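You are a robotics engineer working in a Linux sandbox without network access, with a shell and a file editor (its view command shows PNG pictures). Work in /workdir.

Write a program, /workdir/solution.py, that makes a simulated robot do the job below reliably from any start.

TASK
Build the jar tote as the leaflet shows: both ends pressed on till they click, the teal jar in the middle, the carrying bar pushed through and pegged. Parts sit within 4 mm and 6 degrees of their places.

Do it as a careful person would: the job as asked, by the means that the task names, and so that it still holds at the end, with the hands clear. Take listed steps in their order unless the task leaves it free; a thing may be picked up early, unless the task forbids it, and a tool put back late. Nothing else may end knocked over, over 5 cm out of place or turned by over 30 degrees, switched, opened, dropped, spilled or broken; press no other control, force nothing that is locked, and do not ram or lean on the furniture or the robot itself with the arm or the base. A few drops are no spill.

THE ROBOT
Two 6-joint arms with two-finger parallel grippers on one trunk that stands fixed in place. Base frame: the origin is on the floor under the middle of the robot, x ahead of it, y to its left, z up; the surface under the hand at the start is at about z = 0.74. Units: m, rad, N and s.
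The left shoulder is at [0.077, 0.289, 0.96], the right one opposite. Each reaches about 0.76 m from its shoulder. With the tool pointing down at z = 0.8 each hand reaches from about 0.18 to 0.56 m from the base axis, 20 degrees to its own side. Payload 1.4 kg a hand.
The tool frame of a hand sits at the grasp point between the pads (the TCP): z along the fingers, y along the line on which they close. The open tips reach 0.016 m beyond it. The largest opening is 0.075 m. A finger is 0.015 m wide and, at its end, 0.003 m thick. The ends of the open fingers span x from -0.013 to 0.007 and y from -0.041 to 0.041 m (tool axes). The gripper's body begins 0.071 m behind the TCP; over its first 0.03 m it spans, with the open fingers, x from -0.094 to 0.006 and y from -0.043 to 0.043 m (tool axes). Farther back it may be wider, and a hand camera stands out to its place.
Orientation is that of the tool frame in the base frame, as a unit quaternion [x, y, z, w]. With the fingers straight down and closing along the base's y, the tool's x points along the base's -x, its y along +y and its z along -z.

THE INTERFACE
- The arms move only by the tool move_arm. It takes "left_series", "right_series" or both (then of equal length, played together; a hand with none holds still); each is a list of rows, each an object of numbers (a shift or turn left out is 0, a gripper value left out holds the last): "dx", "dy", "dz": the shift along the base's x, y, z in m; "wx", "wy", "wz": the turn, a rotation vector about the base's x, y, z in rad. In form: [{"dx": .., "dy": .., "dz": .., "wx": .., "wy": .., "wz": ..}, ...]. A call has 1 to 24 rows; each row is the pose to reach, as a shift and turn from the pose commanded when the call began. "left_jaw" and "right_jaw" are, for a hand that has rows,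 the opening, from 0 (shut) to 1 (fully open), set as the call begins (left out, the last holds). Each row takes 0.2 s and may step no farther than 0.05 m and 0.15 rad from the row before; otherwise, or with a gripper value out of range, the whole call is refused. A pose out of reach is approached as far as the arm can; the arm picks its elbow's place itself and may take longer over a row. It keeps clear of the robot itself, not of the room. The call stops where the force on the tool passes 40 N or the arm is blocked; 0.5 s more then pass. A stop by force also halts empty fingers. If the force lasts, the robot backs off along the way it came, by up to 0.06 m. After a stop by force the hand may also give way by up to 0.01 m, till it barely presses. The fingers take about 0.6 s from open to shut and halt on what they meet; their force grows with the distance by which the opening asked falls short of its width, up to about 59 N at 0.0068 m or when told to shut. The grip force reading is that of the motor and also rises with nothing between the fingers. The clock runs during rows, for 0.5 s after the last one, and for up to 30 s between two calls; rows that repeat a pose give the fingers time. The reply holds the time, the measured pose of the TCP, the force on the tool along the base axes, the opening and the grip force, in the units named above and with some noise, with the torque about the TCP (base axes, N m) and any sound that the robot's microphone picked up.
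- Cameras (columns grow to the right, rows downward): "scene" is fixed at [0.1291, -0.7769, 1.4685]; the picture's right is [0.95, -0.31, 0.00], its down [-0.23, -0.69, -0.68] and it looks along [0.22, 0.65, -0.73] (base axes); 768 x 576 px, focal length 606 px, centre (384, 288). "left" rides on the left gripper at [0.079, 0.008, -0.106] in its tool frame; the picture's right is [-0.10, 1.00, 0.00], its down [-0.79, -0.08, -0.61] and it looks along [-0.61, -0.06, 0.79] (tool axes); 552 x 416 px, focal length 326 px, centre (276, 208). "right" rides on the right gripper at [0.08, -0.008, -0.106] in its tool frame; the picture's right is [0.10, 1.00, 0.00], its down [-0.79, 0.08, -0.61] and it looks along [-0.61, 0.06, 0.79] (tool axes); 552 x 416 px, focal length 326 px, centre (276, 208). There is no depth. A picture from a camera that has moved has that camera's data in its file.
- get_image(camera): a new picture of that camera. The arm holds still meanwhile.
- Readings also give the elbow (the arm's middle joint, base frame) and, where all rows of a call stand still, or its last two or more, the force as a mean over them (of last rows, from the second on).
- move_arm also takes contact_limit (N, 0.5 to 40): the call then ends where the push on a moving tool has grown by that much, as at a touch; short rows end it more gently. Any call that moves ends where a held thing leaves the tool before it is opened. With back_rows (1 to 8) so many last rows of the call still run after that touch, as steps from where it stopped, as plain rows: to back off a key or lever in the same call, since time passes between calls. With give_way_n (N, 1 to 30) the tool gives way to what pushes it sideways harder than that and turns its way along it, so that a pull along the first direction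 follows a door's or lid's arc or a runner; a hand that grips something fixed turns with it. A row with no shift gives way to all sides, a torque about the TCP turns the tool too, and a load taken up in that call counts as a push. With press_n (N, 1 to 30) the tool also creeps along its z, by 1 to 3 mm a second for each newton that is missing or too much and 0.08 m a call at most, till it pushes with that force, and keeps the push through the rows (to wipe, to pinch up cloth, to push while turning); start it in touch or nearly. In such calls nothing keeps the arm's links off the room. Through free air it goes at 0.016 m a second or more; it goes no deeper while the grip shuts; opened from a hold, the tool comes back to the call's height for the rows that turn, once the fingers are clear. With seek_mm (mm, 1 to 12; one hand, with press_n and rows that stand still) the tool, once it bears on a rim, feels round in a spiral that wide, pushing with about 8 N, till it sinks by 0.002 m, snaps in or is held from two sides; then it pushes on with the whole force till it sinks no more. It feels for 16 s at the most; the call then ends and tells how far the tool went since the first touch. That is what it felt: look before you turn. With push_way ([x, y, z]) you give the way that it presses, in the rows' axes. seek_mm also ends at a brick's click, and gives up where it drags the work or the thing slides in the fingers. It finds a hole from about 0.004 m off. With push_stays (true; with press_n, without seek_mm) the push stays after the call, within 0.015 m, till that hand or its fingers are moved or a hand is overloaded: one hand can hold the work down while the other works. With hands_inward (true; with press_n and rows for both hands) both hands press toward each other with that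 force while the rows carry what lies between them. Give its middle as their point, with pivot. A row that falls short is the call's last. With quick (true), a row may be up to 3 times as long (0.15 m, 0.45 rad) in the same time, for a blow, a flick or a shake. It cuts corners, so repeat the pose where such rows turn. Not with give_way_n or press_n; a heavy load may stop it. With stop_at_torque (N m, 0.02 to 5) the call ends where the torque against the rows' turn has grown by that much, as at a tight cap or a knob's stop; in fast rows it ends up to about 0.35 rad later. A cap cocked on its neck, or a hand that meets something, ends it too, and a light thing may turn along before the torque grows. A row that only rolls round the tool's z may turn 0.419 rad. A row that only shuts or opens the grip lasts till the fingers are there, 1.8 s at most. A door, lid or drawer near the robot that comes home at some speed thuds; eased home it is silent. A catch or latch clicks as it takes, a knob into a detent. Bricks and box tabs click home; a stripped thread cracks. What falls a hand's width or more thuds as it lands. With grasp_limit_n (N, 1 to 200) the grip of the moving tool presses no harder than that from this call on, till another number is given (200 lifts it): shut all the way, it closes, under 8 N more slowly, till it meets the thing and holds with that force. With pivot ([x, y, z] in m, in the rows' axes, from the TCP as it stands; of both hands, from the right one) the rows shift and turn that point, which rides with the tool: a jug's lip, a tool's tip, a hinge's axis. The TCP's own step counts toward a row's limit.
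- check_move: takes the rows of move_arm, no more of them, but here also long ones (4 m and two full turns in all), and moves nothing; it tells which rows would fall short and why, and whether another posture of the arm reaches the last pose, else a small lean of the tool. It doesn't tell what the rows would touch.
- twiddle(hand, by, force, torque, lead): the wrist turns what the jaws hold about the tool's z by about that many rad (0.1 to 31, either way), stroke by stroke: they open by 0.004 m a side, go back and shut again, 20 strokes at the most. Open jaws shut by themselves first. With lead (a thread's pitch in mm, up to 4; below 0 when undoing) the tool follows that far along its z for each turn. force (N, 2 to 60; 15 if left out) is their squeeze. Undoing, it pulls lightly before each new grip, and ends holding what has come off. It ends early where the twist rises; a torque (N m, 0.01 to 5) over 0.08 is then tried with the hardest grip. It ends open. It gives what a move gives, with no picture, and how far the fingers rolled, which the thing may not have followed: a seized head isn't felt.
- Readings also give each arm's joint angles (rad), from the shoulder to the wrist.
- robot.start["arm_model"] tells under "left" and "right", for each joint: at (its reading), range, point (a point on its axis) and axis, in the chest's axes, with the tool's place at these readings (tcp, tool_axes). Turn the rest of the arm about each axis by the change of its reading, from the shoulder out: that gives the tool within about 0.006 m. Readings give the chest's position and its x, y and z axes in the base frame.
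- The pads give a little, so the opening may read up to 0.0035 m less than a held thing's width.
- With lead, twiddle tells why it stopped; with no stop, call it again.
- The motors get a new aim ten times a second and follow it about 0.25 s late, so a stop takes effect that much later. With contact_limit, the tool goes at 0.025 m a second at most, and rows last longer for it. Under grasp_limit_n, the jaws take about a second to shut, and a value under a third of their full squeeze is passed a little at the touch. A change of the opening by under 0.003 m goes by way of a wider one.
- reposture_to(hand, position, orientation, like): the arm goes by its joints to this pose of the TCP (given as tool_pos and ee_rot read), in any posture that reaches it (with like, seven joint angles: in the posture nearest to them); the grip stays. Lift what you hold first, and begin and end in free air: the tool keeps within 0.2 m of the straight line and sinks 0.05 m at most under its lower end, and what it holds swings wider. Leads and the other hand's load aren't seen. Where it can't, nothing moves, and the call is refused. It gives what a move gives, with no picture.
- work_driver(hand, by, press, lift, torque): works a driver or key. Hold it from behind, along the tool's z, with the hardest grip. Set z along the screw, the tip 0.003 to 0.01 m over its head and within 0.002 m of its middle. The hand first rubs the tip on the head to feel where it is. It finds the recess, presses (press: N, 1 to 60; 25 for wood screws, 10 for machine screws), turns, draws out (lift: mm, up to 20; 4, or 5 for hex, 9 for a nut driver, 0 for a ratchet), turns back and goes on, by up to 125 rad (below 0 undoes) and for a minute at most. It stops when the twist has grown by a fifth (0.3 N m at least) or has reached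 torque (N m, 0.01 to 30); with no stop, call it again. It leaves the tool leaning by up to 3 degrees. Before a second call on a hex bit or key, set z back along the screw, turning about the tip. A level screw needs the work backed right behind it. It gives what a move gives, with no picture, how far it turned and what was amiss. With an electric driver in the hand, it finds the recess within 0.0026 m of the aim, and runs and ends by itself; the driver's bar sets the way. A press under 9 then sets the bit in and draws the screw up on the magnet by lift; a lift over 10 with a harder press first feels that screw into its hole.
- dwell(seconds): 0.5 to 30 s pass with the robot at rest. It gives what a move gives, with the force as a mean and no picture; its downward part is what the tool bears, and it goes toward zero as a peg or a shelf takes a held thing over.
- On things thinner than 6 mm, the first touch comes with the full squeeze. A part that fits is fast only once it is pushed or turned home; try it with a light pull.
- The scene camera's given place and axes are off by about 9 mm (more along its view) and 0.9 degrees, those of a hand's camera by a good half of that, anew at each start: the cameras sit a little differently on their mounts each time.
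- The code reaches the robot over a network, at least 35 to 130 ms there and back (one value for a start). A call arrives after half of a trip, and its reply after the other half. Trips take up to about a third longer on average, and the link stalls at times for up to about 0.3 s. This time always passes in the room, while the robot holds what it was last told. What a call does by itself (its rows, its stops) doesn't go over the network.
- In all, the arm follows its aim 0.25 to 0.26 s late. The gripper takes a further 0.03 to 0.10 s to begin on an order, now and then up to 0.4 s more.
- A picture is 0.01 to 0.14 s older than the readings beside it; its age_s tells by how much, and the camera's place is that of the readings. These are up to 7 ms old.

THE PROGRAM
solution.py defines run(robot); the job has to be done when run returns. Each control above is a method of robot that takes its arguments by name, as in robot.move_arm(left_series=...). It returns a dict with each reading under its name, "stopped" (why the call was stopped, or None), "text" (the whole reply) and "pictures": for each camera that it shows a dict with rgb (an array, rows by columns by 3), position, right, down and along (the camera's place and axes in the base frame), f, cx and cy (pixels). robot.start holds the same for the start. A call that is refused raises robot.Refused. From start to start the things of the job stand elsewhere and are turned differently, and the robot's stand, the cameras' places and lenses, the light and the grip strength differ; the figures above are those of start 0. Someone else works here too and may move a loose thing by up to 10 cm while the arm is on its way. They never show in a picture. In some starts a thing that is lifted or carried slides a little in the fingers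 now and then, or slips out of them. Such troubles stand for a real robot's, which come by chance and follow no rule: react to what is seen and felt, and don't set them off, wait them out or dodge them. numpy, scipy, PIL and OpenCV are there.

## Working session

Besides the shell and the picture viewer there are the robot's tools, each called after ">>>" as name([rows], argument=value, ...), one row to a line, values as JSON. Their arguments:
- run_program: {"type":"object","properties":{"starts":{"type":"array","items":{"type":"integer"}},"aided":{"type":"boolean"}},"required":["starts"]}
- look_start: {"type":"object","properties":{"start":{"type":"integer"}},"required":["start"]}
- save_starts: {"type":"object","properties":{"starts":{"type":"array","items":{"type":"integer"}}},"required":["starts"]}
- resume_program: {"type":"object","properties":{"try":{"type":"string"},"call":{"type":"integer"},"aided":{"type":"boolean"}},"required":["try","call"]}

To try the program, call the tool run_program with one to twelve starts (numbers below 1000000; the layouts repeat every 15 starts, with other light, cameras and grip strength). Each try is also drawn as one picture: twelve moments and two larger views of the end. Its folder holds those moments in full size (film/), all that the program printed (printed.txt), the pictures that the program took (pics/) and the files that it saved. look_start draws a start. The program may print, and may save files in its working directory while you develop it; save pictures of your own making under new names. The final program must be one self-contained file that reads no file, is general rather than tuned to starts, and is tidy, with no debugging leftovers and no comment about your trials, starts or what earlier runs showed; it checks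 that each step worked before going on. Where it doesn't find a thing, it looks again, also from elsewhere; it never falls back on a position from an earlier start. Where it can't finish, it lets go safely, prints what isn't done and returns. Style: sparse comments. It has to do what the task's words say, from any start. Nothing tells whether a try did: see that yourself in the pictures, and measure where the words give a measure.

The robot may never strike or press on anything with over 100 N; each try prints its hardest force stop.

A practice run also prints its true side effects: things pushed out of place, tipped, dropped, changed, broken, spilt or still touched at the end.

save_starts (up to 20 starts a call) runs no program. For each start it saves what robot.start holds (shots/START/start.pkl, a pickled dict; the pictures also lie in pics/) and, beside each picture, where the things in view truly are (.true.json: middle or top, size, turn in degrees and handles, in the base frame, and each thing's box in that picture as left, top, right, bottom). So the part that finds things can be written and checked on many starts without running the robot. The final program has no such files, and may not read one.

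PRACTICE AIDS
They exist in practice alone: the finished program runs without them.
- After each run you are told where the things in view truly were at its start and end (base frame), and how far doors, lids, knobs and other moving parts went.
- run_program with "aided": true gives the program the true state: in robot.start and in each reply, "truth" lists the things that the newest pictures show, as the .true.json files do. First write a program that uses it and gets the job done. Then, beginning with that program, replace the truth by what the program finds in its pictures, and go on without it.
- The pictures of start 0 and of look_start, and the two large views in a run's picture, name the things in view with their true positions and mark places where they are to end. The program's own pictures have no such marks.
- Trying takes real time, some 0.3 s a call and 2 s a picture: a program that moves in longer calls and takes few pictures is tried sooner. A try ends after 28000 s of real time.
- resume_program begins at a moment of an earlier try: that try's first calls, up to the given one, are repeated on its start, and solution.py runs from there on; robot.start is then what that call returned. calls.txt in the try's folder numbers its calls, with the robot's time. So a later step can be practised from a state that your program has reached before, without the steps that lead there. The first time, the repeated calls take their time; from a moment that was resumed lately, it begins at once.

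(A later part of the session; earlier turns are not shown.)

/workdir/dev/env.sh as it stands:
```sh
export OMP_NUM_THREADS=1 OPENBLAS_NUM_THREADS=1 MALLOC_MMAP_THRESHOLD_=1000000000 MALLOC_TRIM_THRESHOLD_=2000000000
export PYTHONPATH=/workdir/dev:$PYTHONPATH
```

>>> run_program(starts=[214,211,215,216,217,218,219,220,221,222], aided=true)

```text
start 214: the program ran to its end; ended at 1023 s after 521 calls; force stops 0; side effects: none; picture: runs/034_start214/film.png
truly, at the start (base frame, m): tote floor middle [0.384, 0.016, 0.751], turned -128.0 degrees; turned peg middle [0.266, -0.309, 0.766], turned 137.0 degrees; turned peg middle [0.273, -0.195, 0.766], turned 57.0 degrees; side slat middle [0.551, 0.039, 0.754], turned -83.0 degrees; side slat middle [0.596, 0.052, 0.754], turned -90.0 degrees; side slat middle [0.301, 0.316, 0.754], turned -82.0 degrees; side slat middle [0.417, 0.303, 0.754], turned -93.0 degrees; painted jar middle [0.51, -0.255, 0.77], turned -29.0 degrees; painted jar middle [0.327, -0.214, 0.77], turned -10.0 degrees; painted jar middle [0.406, -0.233, 0.77], turned -2.0 degrees; carrying bar middle [0.45, -0.146, 0.748], turned -1.0 degrees; tote end middle [0.521, 0.389, 0.833], turned -92.0 degrees; tote end middle [0.519, 0.319, 0.833], turned -92.0 degrees; peg block middle [0.345, -0.305, 0.754], turned -90.0 degrees; small pink t-shirt middle [0.422, -0.506, 0.766]; slotted stand middle [0.52, 0.354, 0.758], turned -92.0 degrees
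truly, at the end (base frame, m): tote floor middle [0.381, 0.015, 0.751], turned -127.0 degrees; turned peg middle [0.3, -0.089, 0.91], turned -54.0 degrees; turned peg middle [0.462, 0.119, 0.91], turned 30.0 degrees; side slat middle [0.416, -0.011, 0.808], turned -127.0 degrees; side slat middle [0.347, 0.042, 0.808], turned 53.0 degrees; side slat middle [0.347, 0.041, 0.78], turned -127.0 degrees; side slat middle [0.415, -0.011, 0.78], turned -127.0 degrees; painted jar middle [0.339, -0.039, 0.782], turned 71.0 degrees; painted jar middle [0.381, 0.015, 0.782], turned 135.0 degrees; painted jar middle [0.423, 0.069, 0.782], turned 78.0 degrees; carrying bar middle [0.381, 0.015, 0.897], turned 52.0 degrees; tote end middle [0.451, 0.107, 0.838], turned -128.0 degrees; tote end middle [0.312, -0.076, 0.838], turned -128.0 degrees; small pink t-shirt middle [0.422, -0.506, 0.766]; peg block middle [0.345, -0.305, 0.754], turned -90.0 degrees; slotted stand middle [0.52, 0.354, 0.758], turned -92.0 degrees
58 TROUBLE the left arm was stopped: stopped in row 10 (left hand): the held thing left the tool; the
322 TROUBLE no way for the right arm
521 UNDONE [] troubles 2 MB 217

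start 211: the program ran to its end; ended at 1061 s after 529 calls; force stops 0; side effects: none; picture: runs/034_start211/film.png
truly, at the start (base frame, m): tote floor middle [0.439, -0.076, 0.751], turned -82.0 degrees; turned peg middle [0.328, -0.275, 0.766], turned 73.0 degrees; turned peg middle [0.282, -0.466, 0.766], turned -100.0 degrees; side slat middle [0.576, -0.059, 0.754], turned -89.0 degrees; side slat middle [0.62, -0.039, 0.754], turned -92.0 degrees; side slat middle [0.294, 0.154, 0.754], turned 87.0 degrees; side slat middle [0.353, 0.271, 0.754], turned 94.0 degrees; painted jar middle [0.592, -0.336, 0.77], turned 25.0 degrees; painted jar middle [0.329, -0.33, 0.77], turned 2.0 degrees; painted jar middle [0.484, -0.337, 0.77], turned 36.0 degrees; carrying bar middle [0.463, -0.24, 0.748], turned 1.0 degrees; tote end middle [0.517, 0.255, 0.833], turned -53.0 degrees; tote end middle [0.559, 0.199, 0.833], turned -53.0 degrees; peg block middle [0.345, -0.405, 0.754], turned -90.0 degrees; slotted stand middle [0.538, 0.227, 0.758], turned -53.0 degrees
truly, at the end (base frame, m): tote floor middle [0.439, -0.073, 0.751], turned -82.0 degrees; turned peg middle [0.422, 0.056, 0.91], turned 89.0 degrees; turned peg middle [0.456, -0.204, 0.91], turned -42.0 degrees; side slat middle [0.482, -0.066, 0.808], turned -82.0 degrees; side slat middle [0.395, -0.078, 0.808], turned -82.0 degrees; side slat middle [0.481, -0.066, 0.78], turned 98.0 degrees; side slat middle [0.396, -0.079, 0.78], turned -82.0 degrees; painted jar middle [0.447, -0.14, 0.782], turned -118.0 degrees; painted jar middle [0.439, -0.073, 0.782], turned 80.0 degrees; painted jar middle [0.43, -0.005, 0.782], turned 174.0 degrees; carrying bar middle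 [0.439, -0.074, 0.897], turned -82.0 degrees; tote end middle [0.454, -0.187, 0.838], turned -82.0 degrees; tote end middle [0.423, 0.041, 0.838], turned -82.0 degrees; peg block middle [0.345, -0.405, 0.754], turned -90.0 degrees; small pink t-shirt middle [0.422, -0.606, 0.766]; slotted stand middle [0.538, 0.228, 0.758], turned -53.0 degrees
240 TROUBLE no hand can take the slat
243 TROUBLE no hand can take the slat
246 TROUBLE no hand can take the slat
249 TROUBLE no hand can take the slat
253 TROUBLE no hand can take the slat
529 UNDONE [] troubles 5 MB 226

start 215: the program ran to its end; ended at 969 s after 493 calls; force stops 0; side effects: none; picture: runs/034_start215/film.png
truly, at the start (base frame, m): tote floor middle [0.443, 0.0, 0.751], turned 85.0 degrees; turned peg middle [0.26, -0.102, 0.766], turned -31.0 degrees; turned peg middle [0.326, -0.102, 0.766], turned -88.0 degrees; side slat middle [0.547, -0.019, 0.754], turned -91.0 degrees; side slat middle [0.593, 0.04, 0.754], turned -86.0 degrees; side slat middle [0.32, 0.291, 0.754], turned -90.0 degrees; side slat middle [0.354, 0.331, 0.754], turned 92.0 degrees; painted jar middle [0.517, -0.261, 0.77], turned 152.0 degrees; painted jar middle [0.317, -0.278, 0.77], turned 114.0 degrees; painted jar middle [0.43, -0.247, 0.77], turned -84.0 degrees; carrying bar middle [0.477, -0.174, 0.748], turned -2.0 degrees; tote end middle [0.503, 0.318, 0.833], turned -102.0 degrees; tote end middle [0.488, 0.25, 0.833], turned -102.0 degrees; peg block middle [0.345, -0.355, 0.754], turned -90.0 degrees; slotted stand middle [0.496, 0.284, 0.758], turned -102.0 degrees
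truly, at the end (base frame, m): tote floor middle [0.443, 0.0, 0.751], turned 85.0 degrees; turned peg middle [0.453, 0.131, 0.91], turned 14.0 degrees; turned peg middle [0.43, -0.131, 0.91], turned -105.0 degrees; side slat middle [0.399, 0.005, 0.808], turned -95.0 degrees; side slat middle [0.485, -0.004, 0.808], turned -95.0 degrees; side slat middle [0.4, 0.004, 0.78], turned 85.0 degrees; side slat middle [0.485, -0.003, 0.78], turned -95.0 degrees; painted jar middle [0.435, -0.068, 0.782], turned -29.0 degrees; painted jar middle [0.443, 0.0, 0.782], turned 133.0 degrees; painted jar middle [0.448, 0.068, 0.782], turned 30.0 degrees; carrying bar middle [0.442, 0.0, 0.897], turned -95.0 degrees; tote end middle [0.432, -0.114, 0.838], turned 85.0 degrees; tote end middle [0.453, 0.115, 0.838], turned -95.0 degrees; peg block middle [0.345, -0.355, 0.754], turned -90.0 degrees; slotted stand middle [0.496, 0.284, 0.758], turned -102.0 degrees; small pink t-shirt middle [0.422, -0.556, 0.766]
397 TROUBLE the peg is not where it was
493 UNDONE [] troubles 1 MB 148

start 216: the program ran to its end; ended at 1077 s after 579 calls; force stops 0; side effects: none; picture: runs/034_start216/film.png
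truly, at the start (base frame, m): tote floor middle [0.411, -0.039, 0.751], turned -88.0 degrees; turned peg middle [0.303, -0.434, 0.772], turned -88.0 degrees; turned peg middle [0.276, -0.116, 0.766], turned -175.0 degrees; side slat middle [0.515, -0.064, 0.754], turned -88.0 degrees; side slat middle [0.585, -0.037, 0.754], turned -94.0 degrees; side slat middle [0.292, 0.061, 0.754], turned -82.0 degrees; side slat middle [0.431, 0.275, 0.754], turned 103.0 degrees; painted jar middle [0.524, -0.344, 0.77], turned 28.0 degrees; painted jar middle [0.297, -0.328, 0.77], turned 0.0 degrees; painted jar middle [0.388, -0.311, 0.77], turned 3.0 degrees; carrying bar middle [0.436, -0.241, 0.748], turned 1.0 degrees; tote end middle [0.579, 0.259, 0.833], turned -102.0 degrees; tote end middle [0.564, 0.19, 0.833], turned -102.0 degrees; peg block middle [0.321, -0.41, 0.754], turned -103.0 degrees; slotted stand middle [0.572, 0.225, 0.758], turned -102.0 degrees; leaflet middle [0.734, -0.134, 0.873], turned -85.0 degrees
truly, at the end (base frame, m): tote floor middle [0.41, -0.039, 0.751], turned -88.0 degrees; turned peg middle [0.414, -0.172, 0.91], turned -47.0 degrees; turned peg middle [0.404, 0.091, 0.91], turned -167.0 degrees; side slat middle [0.453, -0.038, 0.78], turned -88.0 degrees; side slat middle [0.453, -0.037, 0.808], turned -88.0 degrees; side slat middle [0.367, -0.04, 0.78], turned -88.0 degrees; side slat middle [0.367, -0.041, 0.808], turned -88.0 degrees; painted jar middle [0.41, -0.038, 0.782], turned -26.0 degrees; painted jar middle [0.412, -0.107, 0.782], turned -152.0 degrees; carrying bar middle [0.409, -0.04, 0.897], turned -88.0 degrees; tote end middle [0.405, 0.076, 0.838], turned -87.0 degrees; tote end middle [0.415, -0.154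, 0.838], turned -88.0 degrees; peg block middle [0.321, -0.41, 0.754], turned -103.0 degrees; small pink t-shirt middle [0.422, -0.606, 0.766]; slotted stand middle [0.572, 0.225, 0.758], turned -102.0 degrees
486 TROUBLE the peg does not go in
579 UNDONE [] troubles 1 MB 231

start 217: the program ran to its end; ended at 950 s after 493 calls; force stops 0; side effects: none; picture: runs/034_start217/film.png
truly, at the start (base frame, m): tote floor middle [0.368, 0.015, 0.751], turned -88.0 degrees; turned peg middle [0.39, -0.306, 0.766], turned 72.0 degrees; turned peg middle [0.213, -0.256, 0.766], turned 147.0 degrees; side slat middle [0.591, -0.016, 0.754], turned -82.0 degrees; side slat middle [0.527, 0.064, 0.754], turned -83.0 degrees; side slat middle [0.246, 0.156, 0.754], turned -94.0 degrees; side slat middle [0.305, 0.392, 0.754], turned 98.0 degrees; painted jar middle [0.535, -0.219, 0.77], turned 97.0 degrees; painted jar middle [0.28, -0.214, 0.77], turned -10.0 degrees; painted jar middle [0.444, -0.239, 0.77], turned -130.0 degrees; carrying bar middle [0.398, -0.147, 0.748], turned 0.0 degrees; tote end middle [0.427, 0.333, 0.833], turned -79.0 degrees; tote end middle [0.441, 0.264, 0.833], turned -79.0 degrees; slotted stand middle [0.434, 0.299, 0.758], turned -79.0 degrees; peg block middle [0.295, -0.305, 0.754], turned -90.0 degrees; leaflet middle [0.729, 0.033, 0.873], turned -90.0 degrees
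truly, at the end (base frame, m): tote floor middle [0.368, 0.015, 0.751], turned -88.0 degrees; turned peg middle [0.373, -0.116, 0.91], turned 139.0 degrees; turned peg middle [0.363, 0.147, 0.91], turned 170.0 degrees; side slat middle [0.412, 0.017, 0.808], turned -88.0 degrees; side slat middle [0.325, 0.014, 0.808], turned -88.0 degrees; side slat middle [0.411, 0.016, 0.78], turned -88.0 degrees; side slat middle [0.326, 0.013, 0.78], turned -88.0 degrees; painted jar middle [0.366, 0.083, 0.782], turned -98.0 degrees; painted jar middle [0.369, 0.015, 0.782], turned 61.0 degrees; painted jar middle [0.37, -0.052, 0.782], turned 48.0 degrees; carrying bar middle [0.368, 0.016, 0.897], turned -88.0 degrees; tote end middle [0.364, 0.13, 0.838], turned 92.0 degrees; tote end middle [0.372, -0.1, 0.838], turned -88.0 degrees; small pink t-shirt middle [0.372, -0.506, 0.766]; slotted stand middle [0.434, 0.299, 0.758], turned -79.0 degrees; peg block middle [0.295, -0.305, 0.754], turned -90.0 degrees
236 TROUBLE the jar is not where it was
493 UNDONE [] troubles 1 MB 150

start 218: the program ran to its end; ended at 872 s after 452 calls; force stops 0; side effects: none; picture: runs/034_start218/film.png
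truly, at the start (base frame, m): tote floor middle [0.434, -0.069, 0.751], turned -87.0 degrees; turned peg middle [0.262, -0.386, 0.766], turned 23.0 degrees; turned peg middle [0.313, -0.175, 0.766], turned 57.0 degrees; side slat middle [0.542, -0.076, 0.754], turned 90.0 degrees; side slat middle [0.605, -0.067, 0.754], turned -87.0 degrees; side slat middle [0.276, 0.215, 0.754], turned -89.0 degrees; side slat middle [0.5, 0.33, 0.754], turned -177.0 degrees; painted jar middle [0.508, -0.329, 0.77], turned 102.0 degrees; painted jar middle [0.285, -0.311, 0.77], turned -35.0 degrees; painted jar middle [0.37, -0.313, 0.77], turned -27.0 degrees; carrying bar middle [0.45, -0.245, 0.748], turned 0.0 degrees; tote end middle [0.531, 0.201, 0.833], turned -106.0 degrees; tote end middle [0.512, 0.134, 0.833], turned -106.0 degrees; slotted stand middle [0.521, 0.168, 0.758], turned -106.0 degrees; peg block middle [0.345, -0.405, 0.754], turned -90.0 degrees
truly, at the end (base frame, m): tote floor middle [0.434, -0.069, 0.751], turned -87.0 degrees; turned peg middle [0.441, -0.201, 0.91], turned -164.0 degrees; turned peg middle [0.428, 0.062, 0.91], turned 63.0 degrees; side slat middle [0.477, -0.068, 0.78], turned 92.0 degrees; side slat middle [0.477, -0.067, 0.808], turned -87.0 degrees; side slat middle [0.391, -0.071, 0.78], turned -87.0 degrees; side slat middle [0.391, -0.071, 0.808], turned 93.0 degrees; painted jar middle [0.432, -0.003, 0.782], turned -127.0 degrees; painted jar middle [0.432, -0.07, 0.782], turned -9.0 degrees; painted jar middle [0.438, -0.138, 0.782], turned 87.0 degrees; carrying bar middle [0.435, -0.07, 0.897], turned -87.0 degrees; tote end middle [0.429, 0.045, 0.838], turned -87.0 degrees; tote end middle [0.439, -0.184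, 0.838], turned -87.0 degrees; peg block middle [0.345, -0.405, 0.754], turned -90.0 degrees; small pink t-shirt middle [0.422, -0.606, 0.766]; slotted stand middle [0.52, 0.165, 0.758], turned -106.0 degrees
452 UNDONE [] troubles 0 MB 161

start 219: the program ran to its end; ended at 1021 s after 538 calls; force stops 0; side effects: none; picture: runs/034_start219/film.png
truly, at the start (base frame, m): tote floor middle [0.425, -0.077, 0.751], turned -125.0 degrees; turned peg middle [0.326, -0.49, 0.766], turned 66.0 degrees; turned peg middle [0.485, -0.491, 0.766], turned -12.0 degrees; side slat middle [0.514, 0.097, 0.754], turned 3.0 degrees; side slat middle [0.595, -0.083, 0.754], turned -80.0 degrees; side slat middle [0.404, 0.278, 0.754], turned 83.0 degrees; side slat middle [0.324, 0.222, 0.754], turned -94.0 degrees; painted jar middle [0.562, -0.339, 0.77], turned 12.0 degrees; painted jar middle [0.333, -0.335, 0.77], turned 10.0 degrees; painted jar middle [0.453, -0.31, 0.77], turned 18.0 degrees; carrying bar middle [0.454, -0.244, 0.748], turned -1.0 degrees; tote end middle [0.535, 0.275, 0.833], turned -69.0 degrees; tote end middle [0.56, 0.209, 0.833], turned -69.0 degrees; peg block middle [0.345, -0.405, 0.754], turned -90.0 degrees; small pink t-shirt middle [0.422, -0.606, 0.766]; slotted stand middle [0.547, 0.242, 0.758], turned -69.0 degrees
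truly, at the end (base frame, m): tote floor middle [0.427, -0.074, 0.751], turned -125.0 degrees; turned peg middle [0.504, 0.035, 0.91], turned -134.0 degrees; turned peg middle [0.352, -0.18, 0.91], turned 145.0 degrees; side slat middle [0.462, -0.098, 0.808], turned 55.0 degrees; side slat middle [0.461, -0.099, 0.78], turned -125.0 degrees; side slat middle [0.393, -0.049, 0.808], turned -125.0 degrees; side slat middle [0.392, -0.048, 0.78], turned -125.0 degrees; painted jar middle [0.388, -0.13, 0.782], turned 176.0 degrees; painted jar middle [0.426, -0.073, 0.782], turned 46.0 degrees; painted jar middle [0.467, -0.018, 0.782], turned 104.0 degrees; carrying bar middle [0.428, -0.072, 0.897], turned 55.0 degrees; tote end middle [0.493, 0.02, 0.838], turned -126.0 degrees; tote end middle [0.361, -0.168, 0.838], turned -125.0 degrees; peg block middle [0.345, -0.405, 0.754], turned -90.0 degrees; small pink t-shirt middle [0.422, -0.606, 0.766]; slotted stand middle [0.547, 0.243, 0.758], turned -69.0 degrees
538 UNDONE [] troubles 0 MB 218

start 220: the program ran to its end; ended at 843 s after 447 calls; force stops 0; side effects: none; picture: runs/034_start220/film.png
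truly, at the start (base frame, m): tote floor middle [0.422, -0.079, 0.751], turned -91.0 degrees; turned peg middle [0.296, -0.146, 0.766], turned 76.0 degrees; turned peg middle [0.299, -0.476, 0.766], turned -126.0 degrees; side slat middle [0.552, -0.05, 0.754], turned 93.0 degrees; side slat middle [0.616, -0.087, 0.754], turned -95.0 degrees; side slat middle [0.287, 0.134, 0.754], turned -93.0 degrees; side slat middle [0.354, 0.225, 0.754], turned -87.0 degrees; painted jar middle [0.57, -0.322, 0.77], turned 25.0 degrees; painted jar middle [0.34, -0.313, 0.77], turned 63.0 degrees; painted jar middle [0.452, -0.367, 0.77], turned -31.0 degrees; carrying bar middle [0.505, -0.246, 0.748], turned 1.0 degrees; tote end middle [0.524, 0.238, 0.833], turned -62.0 degrees; tote end middle [0.557, 0.176, 0.833], turned -62.0 degrees; slotted stand middle [0.54, 0.207, 0.758], turned -62.0 degrees; peg block middle [0.345, -0.405, 0.754], turned -90.0 degrees
truly, at the end (base frame, m): tote floor middle [0.423, -0.078, 0.751], turned -91.0 degrees; turned peg middle [0.426, 0.052, 0.91], turned 82.0 degrees; side slat middle [0.38, -0.076, 0.808], turned 89.0 degrees; side slat middle [0.465, -0.078, 0.808], turned -91.0 degrees; side slat middle [0.465, -0.078, 0.78], turned -91.0 degrees; side slat middle [0.379, -0.077, 0.78], turned -91.0 degrees; painted jar middle [0.423, -0.01, 0.782], turned 134.0 degrees; painted jar middle [0.422, -0.076, 0.782], turned -8.0 degrees; painted jar middle [0.422, -0.144, 0.782], turned 169.0 degrees; carrying bar middle [0.423, -0.08, 0.897], turned -91.0 degrees; tote end middle [0.42, -0.193, 0.838], turned -91.0 degrees; tote end middle [0.425, 0.037, 0.838], turned -91.0 degrees; peg block middle [0.345, -0.405, 0.754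], turned -90.0 degrees; small pink t-shirt middle [0.422, -0.606, 0.766]; slotted stand middle [0.539, 0.208, 0.758], turned -62.0 degrees
447 UNDONE [] troubles 0 MB 159

start 221: the program ran to its end; ended at 819 s after 439 calls; force stops 0; side effects: none; picture: runs/034_start221/film.png
truly, at the start (base frame, m): tote floor middle [0.401, 0.033, 0.751], turned -97.0 degrees; turned peg middle [0.248, -0.145, 0.766], turned 28.0 degrees; turned peg middle [0.233, -0.411, 0.766], turned 166.0 degrees; side slat middle [0.414, -0.141, 0.754], turned 0.0 degrees; side slat middle [0.562, 0.055, 0.754], turned -79.0 degrees; side slat middle [0.382, 0.306, 0.754], turned 111.0 degrees; side slat middle [0.253, 0.121, 0.754], turned -85.0 degrees; painted jar middle [0.44, -0.263, 0.77], turned -113.0 degrees; painted jar middle [0.249, -0.286, 0.77], turned 173.0 degrees; painted jar middle [0.347, -0.263, 0.77], turned -135.0 degrees; carrying bar middle [0.4, -0.195, 0.748], turned 0.0 degrees; tote end middle [0.518, 0.308, 0.833], turned -84.0 degrees; tote end middle [0.525, 0.238, 0.833], turned -84.0 degrees; peg block middle [0.295, -0.355, 0.754], turned -90.0 degrees; slotted stand middle [0.521, 0.273, 0.758], turned -84.0 degrees; leaflet middle [0.713, -0.032, 0.873], turned -91.0 degrees
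truly, at the end (base frame, m): tote floor middle [0.4, 0.033, 0.751], turned -97.0 degrees; turned peg middle [0.415, 0.163, 0.91], turned 37.0 degrees; turned peg middle [0.384, -0.098, 0.91], turned -18.0 degrees; side slat middle [0.443, 0.028, 0.808], turned 83.0 degrees; side slat middle [0.357, 0.038, 0.808], turned -97.0 degrees; side slat middle [0.443, 0.028, 0.78], turned 83.0 degrees; side slat middle [0.357, 0.038, 0.78], turned -97.0 degrees; painted jar middle [0.408, 0.1, 0.782], turned 18.0 degrees; painted jar middle [0.4, 0.033, 0.782], turned 99.0 degrees; painted jar middle [0.391, -0.036, 0.782], turned 20.0 degrees; carrying bar middle [0.4, 0.033, 0.897], turned -97.0 degrees; tote end middle [0.414, 0.147, 0.838], turned -96.0 degrees; tote end middle [0.386, -0.081, 0.838], turned -97.0 degrees; peg block middle [0.295, -0.355, 0.754], turned -90.0 degrees; small pink t-shirt middle [0.372, -0.556, 0.766]; slotted stand middle [0.521, 0.273, 0.758], turned -84.0 degrees
439 UNDONE [] troubles 0 MB 154

start 222: the program ran to its end; ended at 867 s after 447 calls; force stops 0; side effects: none; picture: runs/034_start222/film.png
truly, at the start (base frame, m): tote floor middle [0.319, 0.024, 0.751], turned -113.0 degrees; turned peg middle [0.283, -0.411, 0.766], turned 26.0 degrees; turned peg middle [0.278, -0.313, 0.766], turned -93.0 degrees; side slat middle [0.476, 0.023, 0.754], turned -79.0 degrees; side slat middle [0.586, 0.013, 0.754], turned -89.0 degrees; side slat middle [0.27, 0.322, 0.754], turned 87.0 degrees; side slat middle [0.456, 0.37, 0.754], turned -180.0 degrees; painted jar middle [0.49, -0.283, 0.77], turned -35.0 degrees; painted jar middle [0.283, -0.261, 0.77], turned -168.0 degrees; painted jar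 middle [0.374, -0.267, 0.77], turned -22.0 degrees; carrying bar middle [0.376, -0.147, 0.748], turned -2.0 degrees; tote end middle [0.411, 0.289, 0.833], turned -88.0 degrees; tote end middle [0.414, 0.219, 0.833], turned -88.0 degrees; peg block middle [0.295, -0.355, 0.754], turned -90.0 degrees; slotted stand middle [0.413, 0.254, 0.758], turned -88.0 degrees; small pink t-shirt middle [0.372, -0.556, 0.766]
truly, at the end (base frame, m): tote floor middle [0.319, 0.025, 0.751], turned -113.0 degrees; turned peg middle [0.27, -0.096, 0.91], turned 173.0 degrees; turned peg middle [0.371, 0.146, 0.91], turned -90.0 degrees; side slat middle [0.359, 0.007, 0.808], turned -113.0 degrees; side slat middle [0.279, 0.041, 0.808], turned -113.0 degrees; side slat middle [0.358, 0.008, 0.78], turned 67.0 degrees; painted jar middle [0.347, 0.088, 0.782], turned 66.0 degrees; painted jar middle [0.321, 0.024, 0.782], turned -83.0 degrees; painted jar middle [0.293, -0.037, 0.782], turned 123.0 degrees; carrying bar middle [0.32, 0.025, 0.897], turned -113.0 degrees; tote end middle [0.363, 0.131, 0.838], turned -113.0 degrees; tote end middle [0.275, -0.082, 0.838], turned -113.0 degrees; slotted stand middle [0.413, 0.254, 0.758], turned -88.0 degrees; peg block middle [0.295, -0.355, 0.754], turned -90.0 degrees; small pink t-shirt middle [0.372, -0.556, 0.766]
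116 TROUBLE no way for the left arm
447 UNDONE [] troubles 1 MB 207
```

```bash
cd /workdir/runs; python - <<'EOF'
import cv2,numpy as np,glob
ims=[cv2.imread(f'034_start{s}/film.png')[600:,:640] for s in (216,220,222)]
cv2.imwrite('/workdir/dev/m1.png',np.hstack(ims))
ims=[cv2.resize(cv2.imread(sorted(glob.glob(f'034_start{s}/film/*'))[-1]),(640,480)) for s in (216,220,222)]
cv2.imwrite('/workdir/dev/m1.png',np.vstack([cv2.imread('/workdir/dev/m1.png'),np.hstack(ims)]))
EOF
grep -v "look \|near\|seen\|high\|  in \|watch\|view\|hover\|holes\|checkpoint" 034_start211/live.txt | awk '/^\[(1?[0-9]?[0-9]|2[0-9][0-9]) /' | cut -c1-170 | grep -v "confirm\|at grasp\|width\|hold"; grep -B6 -A8 "no way" 034_start214/live.txt 034_start222/live.txt | cut -c1-200
```

```text
[3 t7 c2] found floor [ 0.44 -0.08  0.75] [ 0. -0.  1.] 0.91 0.67 345 merit 0.09 0
[3 t7 c3] found slat [0.31 0.15 0.75] [0. 0. 1.] 0.99 0.84 107 merit 0.12 0
[3 t7 c3] found slat [ 0.58 -0.07  0.75] [ 0. -0.  1.] 0.79 0.89 99 merit 0.01 0
[3 t7 c3] found bar [ 0.46 -0.25  0.75] [-0.  0.  1.] 1.04 0.91 124 merit 0.12 0
[5 t11 c4] found full stand [0.54 0.22 0.83] [ 0. -0.  1.] 0.85 0.87 254 merit 0.00 0
[5 t11 c4] found slat [0.36 0.27 0.75] [-0.  0.  1.] 0.87 0.79 99 merit 0.09 0
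[7 t16 c6] found teal jar [ 0.33 -0.33  0.77] [0. 0. 1.] 0.89 0.80 103 merit 0.11 0
[7 t16 c7] found jar [ 0.48 -0.34  0.77] [0. 0. 1.] 0.95 0.89 76 merit 0.07 0
[7 t16 c7] found peg [ 0.33 -0.28  0.77] [ 0. -0.  1.] 0.96 0.60 31 merit 0.09 0
[8 t16 c8] found slat [ 0.62 -0.04  0.75] [0. 0. 1.] 0.94 0.90 90 merit 0.07 0
[8 t16 c8] found block [ 0.35 -0.41  0.75] [0. 0. 1.] 0.85 0.88 67 merit 0.07 0
[8 t16 c9] found jar [ 0.59 -0.34  0.77] [-0.  0.  1.] 1.02 0.96 53 merit 0.12 0
[8 t16 c9] found peg [ 0.28 -0.47  0.77] [0. 0. 1.] 0.99 0.69 23 merit 0.12 0
[36 t74 c21] found slat [ 0.62 -0.04  0.75] [0.   0.02 1.  ] 0.94 0.89 103 merit 0.13 0.25
[42 t94 c23] verified slat 2 0 0.4577 [ 0.62 -0.04  0.75] [ 0. -0.  1.]
[62 t132 c27]    wide slat 0.63 112 -> 0.75 111 [-1.5  1.5  3.5 -0.3  1.4 -0.8]
[75 t156 c30]    wide end 0.52 43 -> 0.84 34 [33.7 25.5 27.2  0.  -0.5  0.4]
[80 t167 c30]    wide end 0.20 126 -> 0.87 168 [-47.3  10.7   7.3   0.    0.9  -0.8]
[88 t182 c32]    wide slat 0.40 35 -> 0.80 24 [-7.9 -4.9 -6.5  0.2 -5.   3.7]
[90 t186 c33] lacking ['stand'] 0.43 (np.float64(0.6150000000000003), np.float64(-0.03999999999999937))
[90 t186 c33] plan end 1.189 left [  0.   0. 146.] [ 0.77  0.   -0.64] tip 0
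[114 t229 c35]    press 4 [[-4.7, -2.0, -0.8], [-4.6, -2.0, -1.0]] tilt [-0.2  0.7 -0.1] sd 0.87  F [-1.7  1.1  2.2]
[115 t230 c35]    >>  snap 
[115 t230 c35]    press 8 [[-5.6, -1.3, -3.5], [-5.7, -1.3, -3.6]] tilt [-0.2  1.   0.1] sd 0.87  F [-4.9  4.9  7. ]
[120 t236 c36] left [-0.  -0.1 -0.   0.   0.   0. ] 0 True
[120 t236 c36] plan end 0.25 left [  0.   0. 146.] [ 0.5   0.   -0.87] tip 0
[139 t271 c37]    wide slat 0.21 90 -> 0.76 129 [ 9.6 -0.6 -0.8  0.2  4.6 -1.9]
[144 t278 c38]    >>  snap 
[144 t278 c38]    press 4 [[-1.0, 0.8, -0.7], [-1.1, 0.8, -0.7]] tilt [0.  0.2 0.1] sd 0.79  F [0.2 0.9 6.2]
[148 t284 c38] left [-0.   0.1  0.   0.  -0.   0. ] 0 True
[148 t284 c42] plan lower slat 0.5094 right [-45.   0.  14.] [ 0.17  0.   -0.98] tip 0
[177 t344 c47] left [-0.7 -0.4  0.   0.2 -0.  -0. ] 0 True
[177 t344 c48] plan lower slat 0.7352 left [-45.   0.  14.] [ 0.17  0.   -0.98] tip 0
[209 t418 c52] left [ 0.1 -0.   0.   0.5  0.   0. ] 0 True
[209 t418 c54] plan upper slat 2.296 right [-45.   0.  14.] [ 0.  0. -1.] tip -15
[228 t455 c57]    wide slat 0.73 142 -> 0.88 144 [-0.3 -1.4  0.1  1.3 -0.4 -0.3]
[237 t471 c58] left [-0.9 -0.3  0.   0.2 -0.  -0. ] 0 True
[237 t471 c62] plan upper slat inf left [-90.   0.  14.] [ 0.64  0.   -0.77] tip 0
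[240 t482 c63] verified slat 1 0 0.3258 [ 0.62 -0.04  0.75] [0. 0. 1.]
[240 t482 c63] TROUBLE no hand can take the slat
[240 t482 c65] plan upper slat inf left [-90.   0.  14.] [ 0.64  0.   -0.77] tip 0
[243 t493 c66] verified slat 1 0 0.2929 [ 0.62 -0.04  0.75] [0. 0. 1.]
[243 t493 c66] TROUBLE no hand can take the slat
[243 t493 c69] plan upper slat inf left [-90.   0.  14.] [ 0.64  0.   -0.77] tip 0
[246 t505 c70] verified slat 1 0 0.3045 [ 0.62 -0.04  0.75] [0. 0. 1.]
[246 t505 c70] TROUBLE no hand can take the slat
[246 t505 c73] plan upper slat inf left [-90.   0.  14.] [ 0.64  0.   -0.77] tip 0
[249 t514 c74] verified slat 1 0 0.2851 [ 0.62 -0.04  0.75] [0. 0. 1.]
[249 t514 c74] TROUBLE no hand can take the slat
[249 t514 c76] plan upper slat inf left [-90.   0.  14.] [ 0.64  0.   -0.77] tip 0
[253 t529 c77] verified slat 1 0 0.2711 [ 0.62 -0.04  0.75] [0. 0. 1.]
[253 t529 c77] TROUBLE no hand can take the slat
[253 t529 c80] plan upper slat 11.91 right [-75.   0.  14.] [ 0.  0. -1.] tip -35
[282 t585 c85] left [-0.3 -0.1  0.  -0.2 -0.  -0.1] 0 True
[282 t585 c85] plan jar 1.836 right [ 0.  0. 56.] [ 0.64  0.   -0.77] tip 0
034_start214/live.txt-[320 t614 c72] width 0.015
034_start214/live.txt-[322 t617 c73] look right flo+0.80/0.7/444 bar+*0.93/0.7/141
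034_start214/live.txt-[322 t617 c73] hold [ 0.4  0.   0.7 -0.1  0.3  0. ]
034_start214/live.txt-[322 t617 c73] == checkpoint 19
034_start214/live.txt-[322 t617 c73] holes 4 [-0.01  0.    1.  ]
034_start214/live.txt-[322 t617 c75] regrasp 4.044 2.648 150
034_start214/live.txt:[322 t617 c80] TROUBLE no way for the right arm
034_start214/live.txt-[322 t617 c80] == checkpoint 20
034_start214/live.txt-[322 t617 c80] holes 4 [-0.01  0.    1.  ]
034_start214/live.txt-[322 t617 c82] regrasp inf 12.53 150
034_start214/live.txt-[325 t633 c82] look right flo+0.94/0.7/278 bar+*1.02/0.8/142
034_start214/live.txt-[329 t640 c83] look right flo+0.95/0.7/231 bar+*1.03/0.9/193
034_start214/live.txt-[329 t640 c83] == checkpoint 21
034_start214/live.txt-[329 t640 c83] holes 4 [-0.   -0.01  1.  ]
034_start214/live.txt-[329 t640 c88] plan bar's first end 5.674 right [-105.    0.    2.] [ 0.  0. -1.] tip 0
--
034_start222/live.txt-[113 t209 c27] at grasp [ 0.6 -0.1  0.4  0.  -0.1  0.1]
034_start222/live.txt-[114 t211 c27] width 0.0109
034_start222/live.txt-[116 t214 c27] look left sta+0.71/0.9/332 sla+*1.01/0.7/169
034_start222/live.txt-[116 t214 c27] hold [ 0.6 -0.1  0.2  0.1  0.8  0.2]
034_start222/live.txt-[116 t214 c27] == checkpoint 6
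034_start222/live.txt-[116 t214 c27] holes 4 [ 0. -0.  1.]
034_start222/live.txt:[116 t214 c32] TROUBLE no way for the left arm
034_start222/live.txt-[116 t214 c32] == checkpoint 7
034_start222/live.txt-[116 t214 c32] holes 4 [ 0. -0.  1.]
034_start222/live.txt-[120 t234 c34] look left flo+*0.93/0.7/380 sla+*0.99/0.6/169
034_start222/live.txt-[120 t234 c34]    hover [[1.0, 0.3, 0.5], [0.9, 0.1, -1.7]] tilt [-0.3 -0.6  0. ] sd 0.43  F [-3.9  3.  -1.2]
034_start222/live.txt-[122 t236 c34] look left flo+*0.89/0.7/333 sla+*0.98/0.6/168
034_start222/live.txt-[122 t236 c34]    high [[0.7, 0.1, -0.7], [0.7, -1.0, -1.0]] tilt [ 0.3 -0.1  0.3] sd 0.39  F [ 0.1 -1.1  1.1]
034_start222/live.txt-[123 t238 c34]    near [[0.2, -0.2, 0.5], [0.1, 1.3, 0.1]] tilt [ 0.3 -0.1 -0.4] sd 0.57  F [-0.3  0.3  0.8]
034_start222/live.txt-[124 t238 c34] look left flo+*0.89/0.6/336 sla+*0.98/0.6/168
```

View /workdir/dev/m1.png

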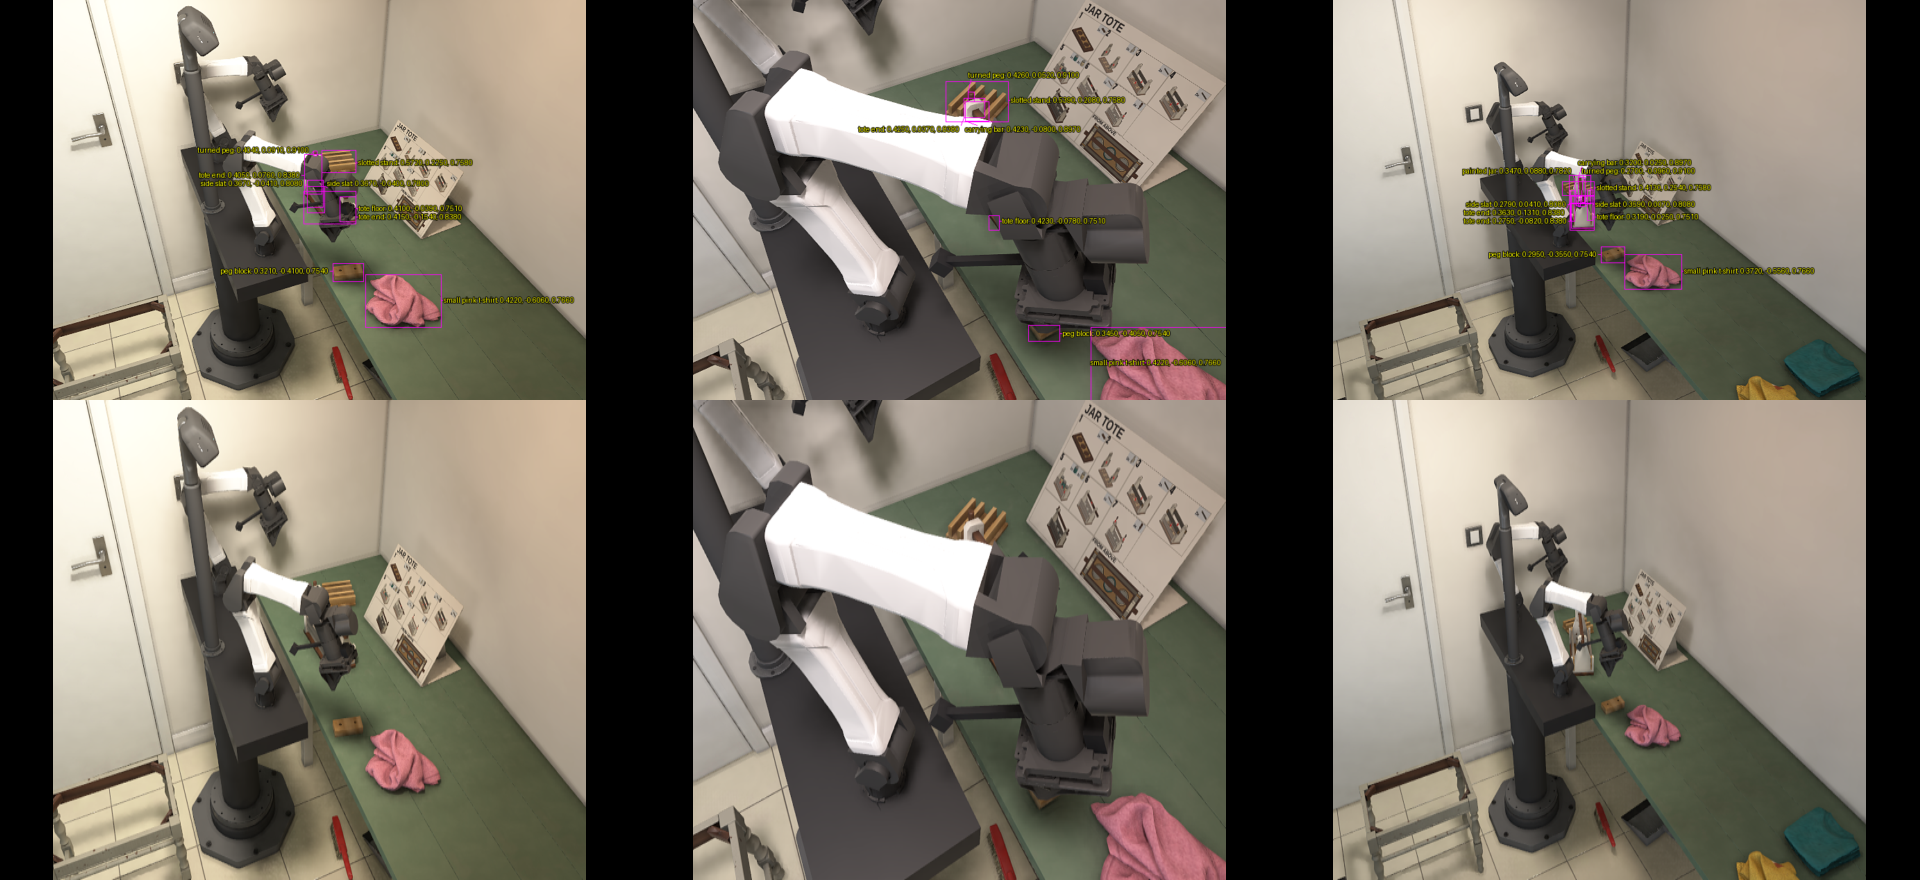

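```bash
cd /workdir/dev; . ./env.sh; cat t_c2.py; python t_c2.py 034_start216 034_start220 034_start222 | cut -c1-250; python looks.py 034_start211 550 5 8 17 19 23 25
```

```text
from t_c import *
for run in sys.argv[1:]:
    tr={}
    LL=list(looks(run))
    for L in LL[-3:]:
        n={}
        for t in L['truth']: n.setdefault(t['name'],[]).append(t)
        for k in n:
            if len(n[k])>=len(tr.get(k,[])): tr[k]=n[k]
    f=tr['tote floor'][0]; F=L['eye']@[t for t in L['things'] if t[0]=='floor'][0][2]; R=F[:3,:3]
    print(run,'yaw',f['yaw'],np.degrees(yaw_of(R[:,0])).round(1))
    for k in ('tote end','carrying bar','turned peg'):
        for t in tr[k]: print('   ',k,((np.array(t['centre'])-f['centre'])@R*1e3).round(1),t['yaw'],t['tilt'],t['size'])
    if len(tr['turned peg'])==2: print('    apart',norm(np.subtract(*[t['centre'] for t in tr['turned peg']]))*500)
034_start216 yaw -88.0 -87.9
    tote end [-115.1   -0.7   87. ] -87.0 0 [0.016, 0.11, 0.171]
    tote end [115.1   0.8  87. ] -88.0 0 [0.016, 0.11, 0.171]
    carrying bar [  0.9  -0.9 146. ] -88.0 0 [0.294, 0.016, 0.016]
    turned peg [133.   -0.7 159. ] -47.0 0 [0.014, 0.014, 0.053]
    turned peg [-130.2   -1.1  159. ] -167.0 0 [0.014, 0.014, 0.053]
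    apart 131.5950227022284
034_start220 yaw -91.0 -90.7
    tote end [115.1  -1.7  87. ] -91.0 0 [0.016, 0.11, 0.171]
    tote end [-115.     0.6   87. ] -91.0 0 [0.016, 0.11, 0.171]
    carrying bar [  2.1  -0.1 146. ] -91.0 0 [0.294, 0.016, 0.016]
    turned peg [-130.     1.4  159. ] 82.0 0 [0.014, 0.014, 0.053]
    turned peg [133.1  -2.6 158.9] -84.0 0 [0.014, 0.014, 0.053]
    apart 131.5465697006197
034_start222 yaw -113.0 66.9
    tote end [114.6   1.   87.3] -113.0 0 [0.016, 0.11, 0.171]
    tote end [-115.9   -1.6   86.7] -113.0 0 [0.016, 0.11, 0.171]
    carrying bar [  0.1  -1.1 146. ] -113.0 0 [0.294, 0.016, 0.016]
    turned peg [-130.9   -2.5  158.7] 173.0 0 [0.014, 0.014, 0.053]
    turned peg [131.4  -0.5 159.3] -90.0 0 [0.014, 0.014, 0.053]
    apart 131.11540718008698
```

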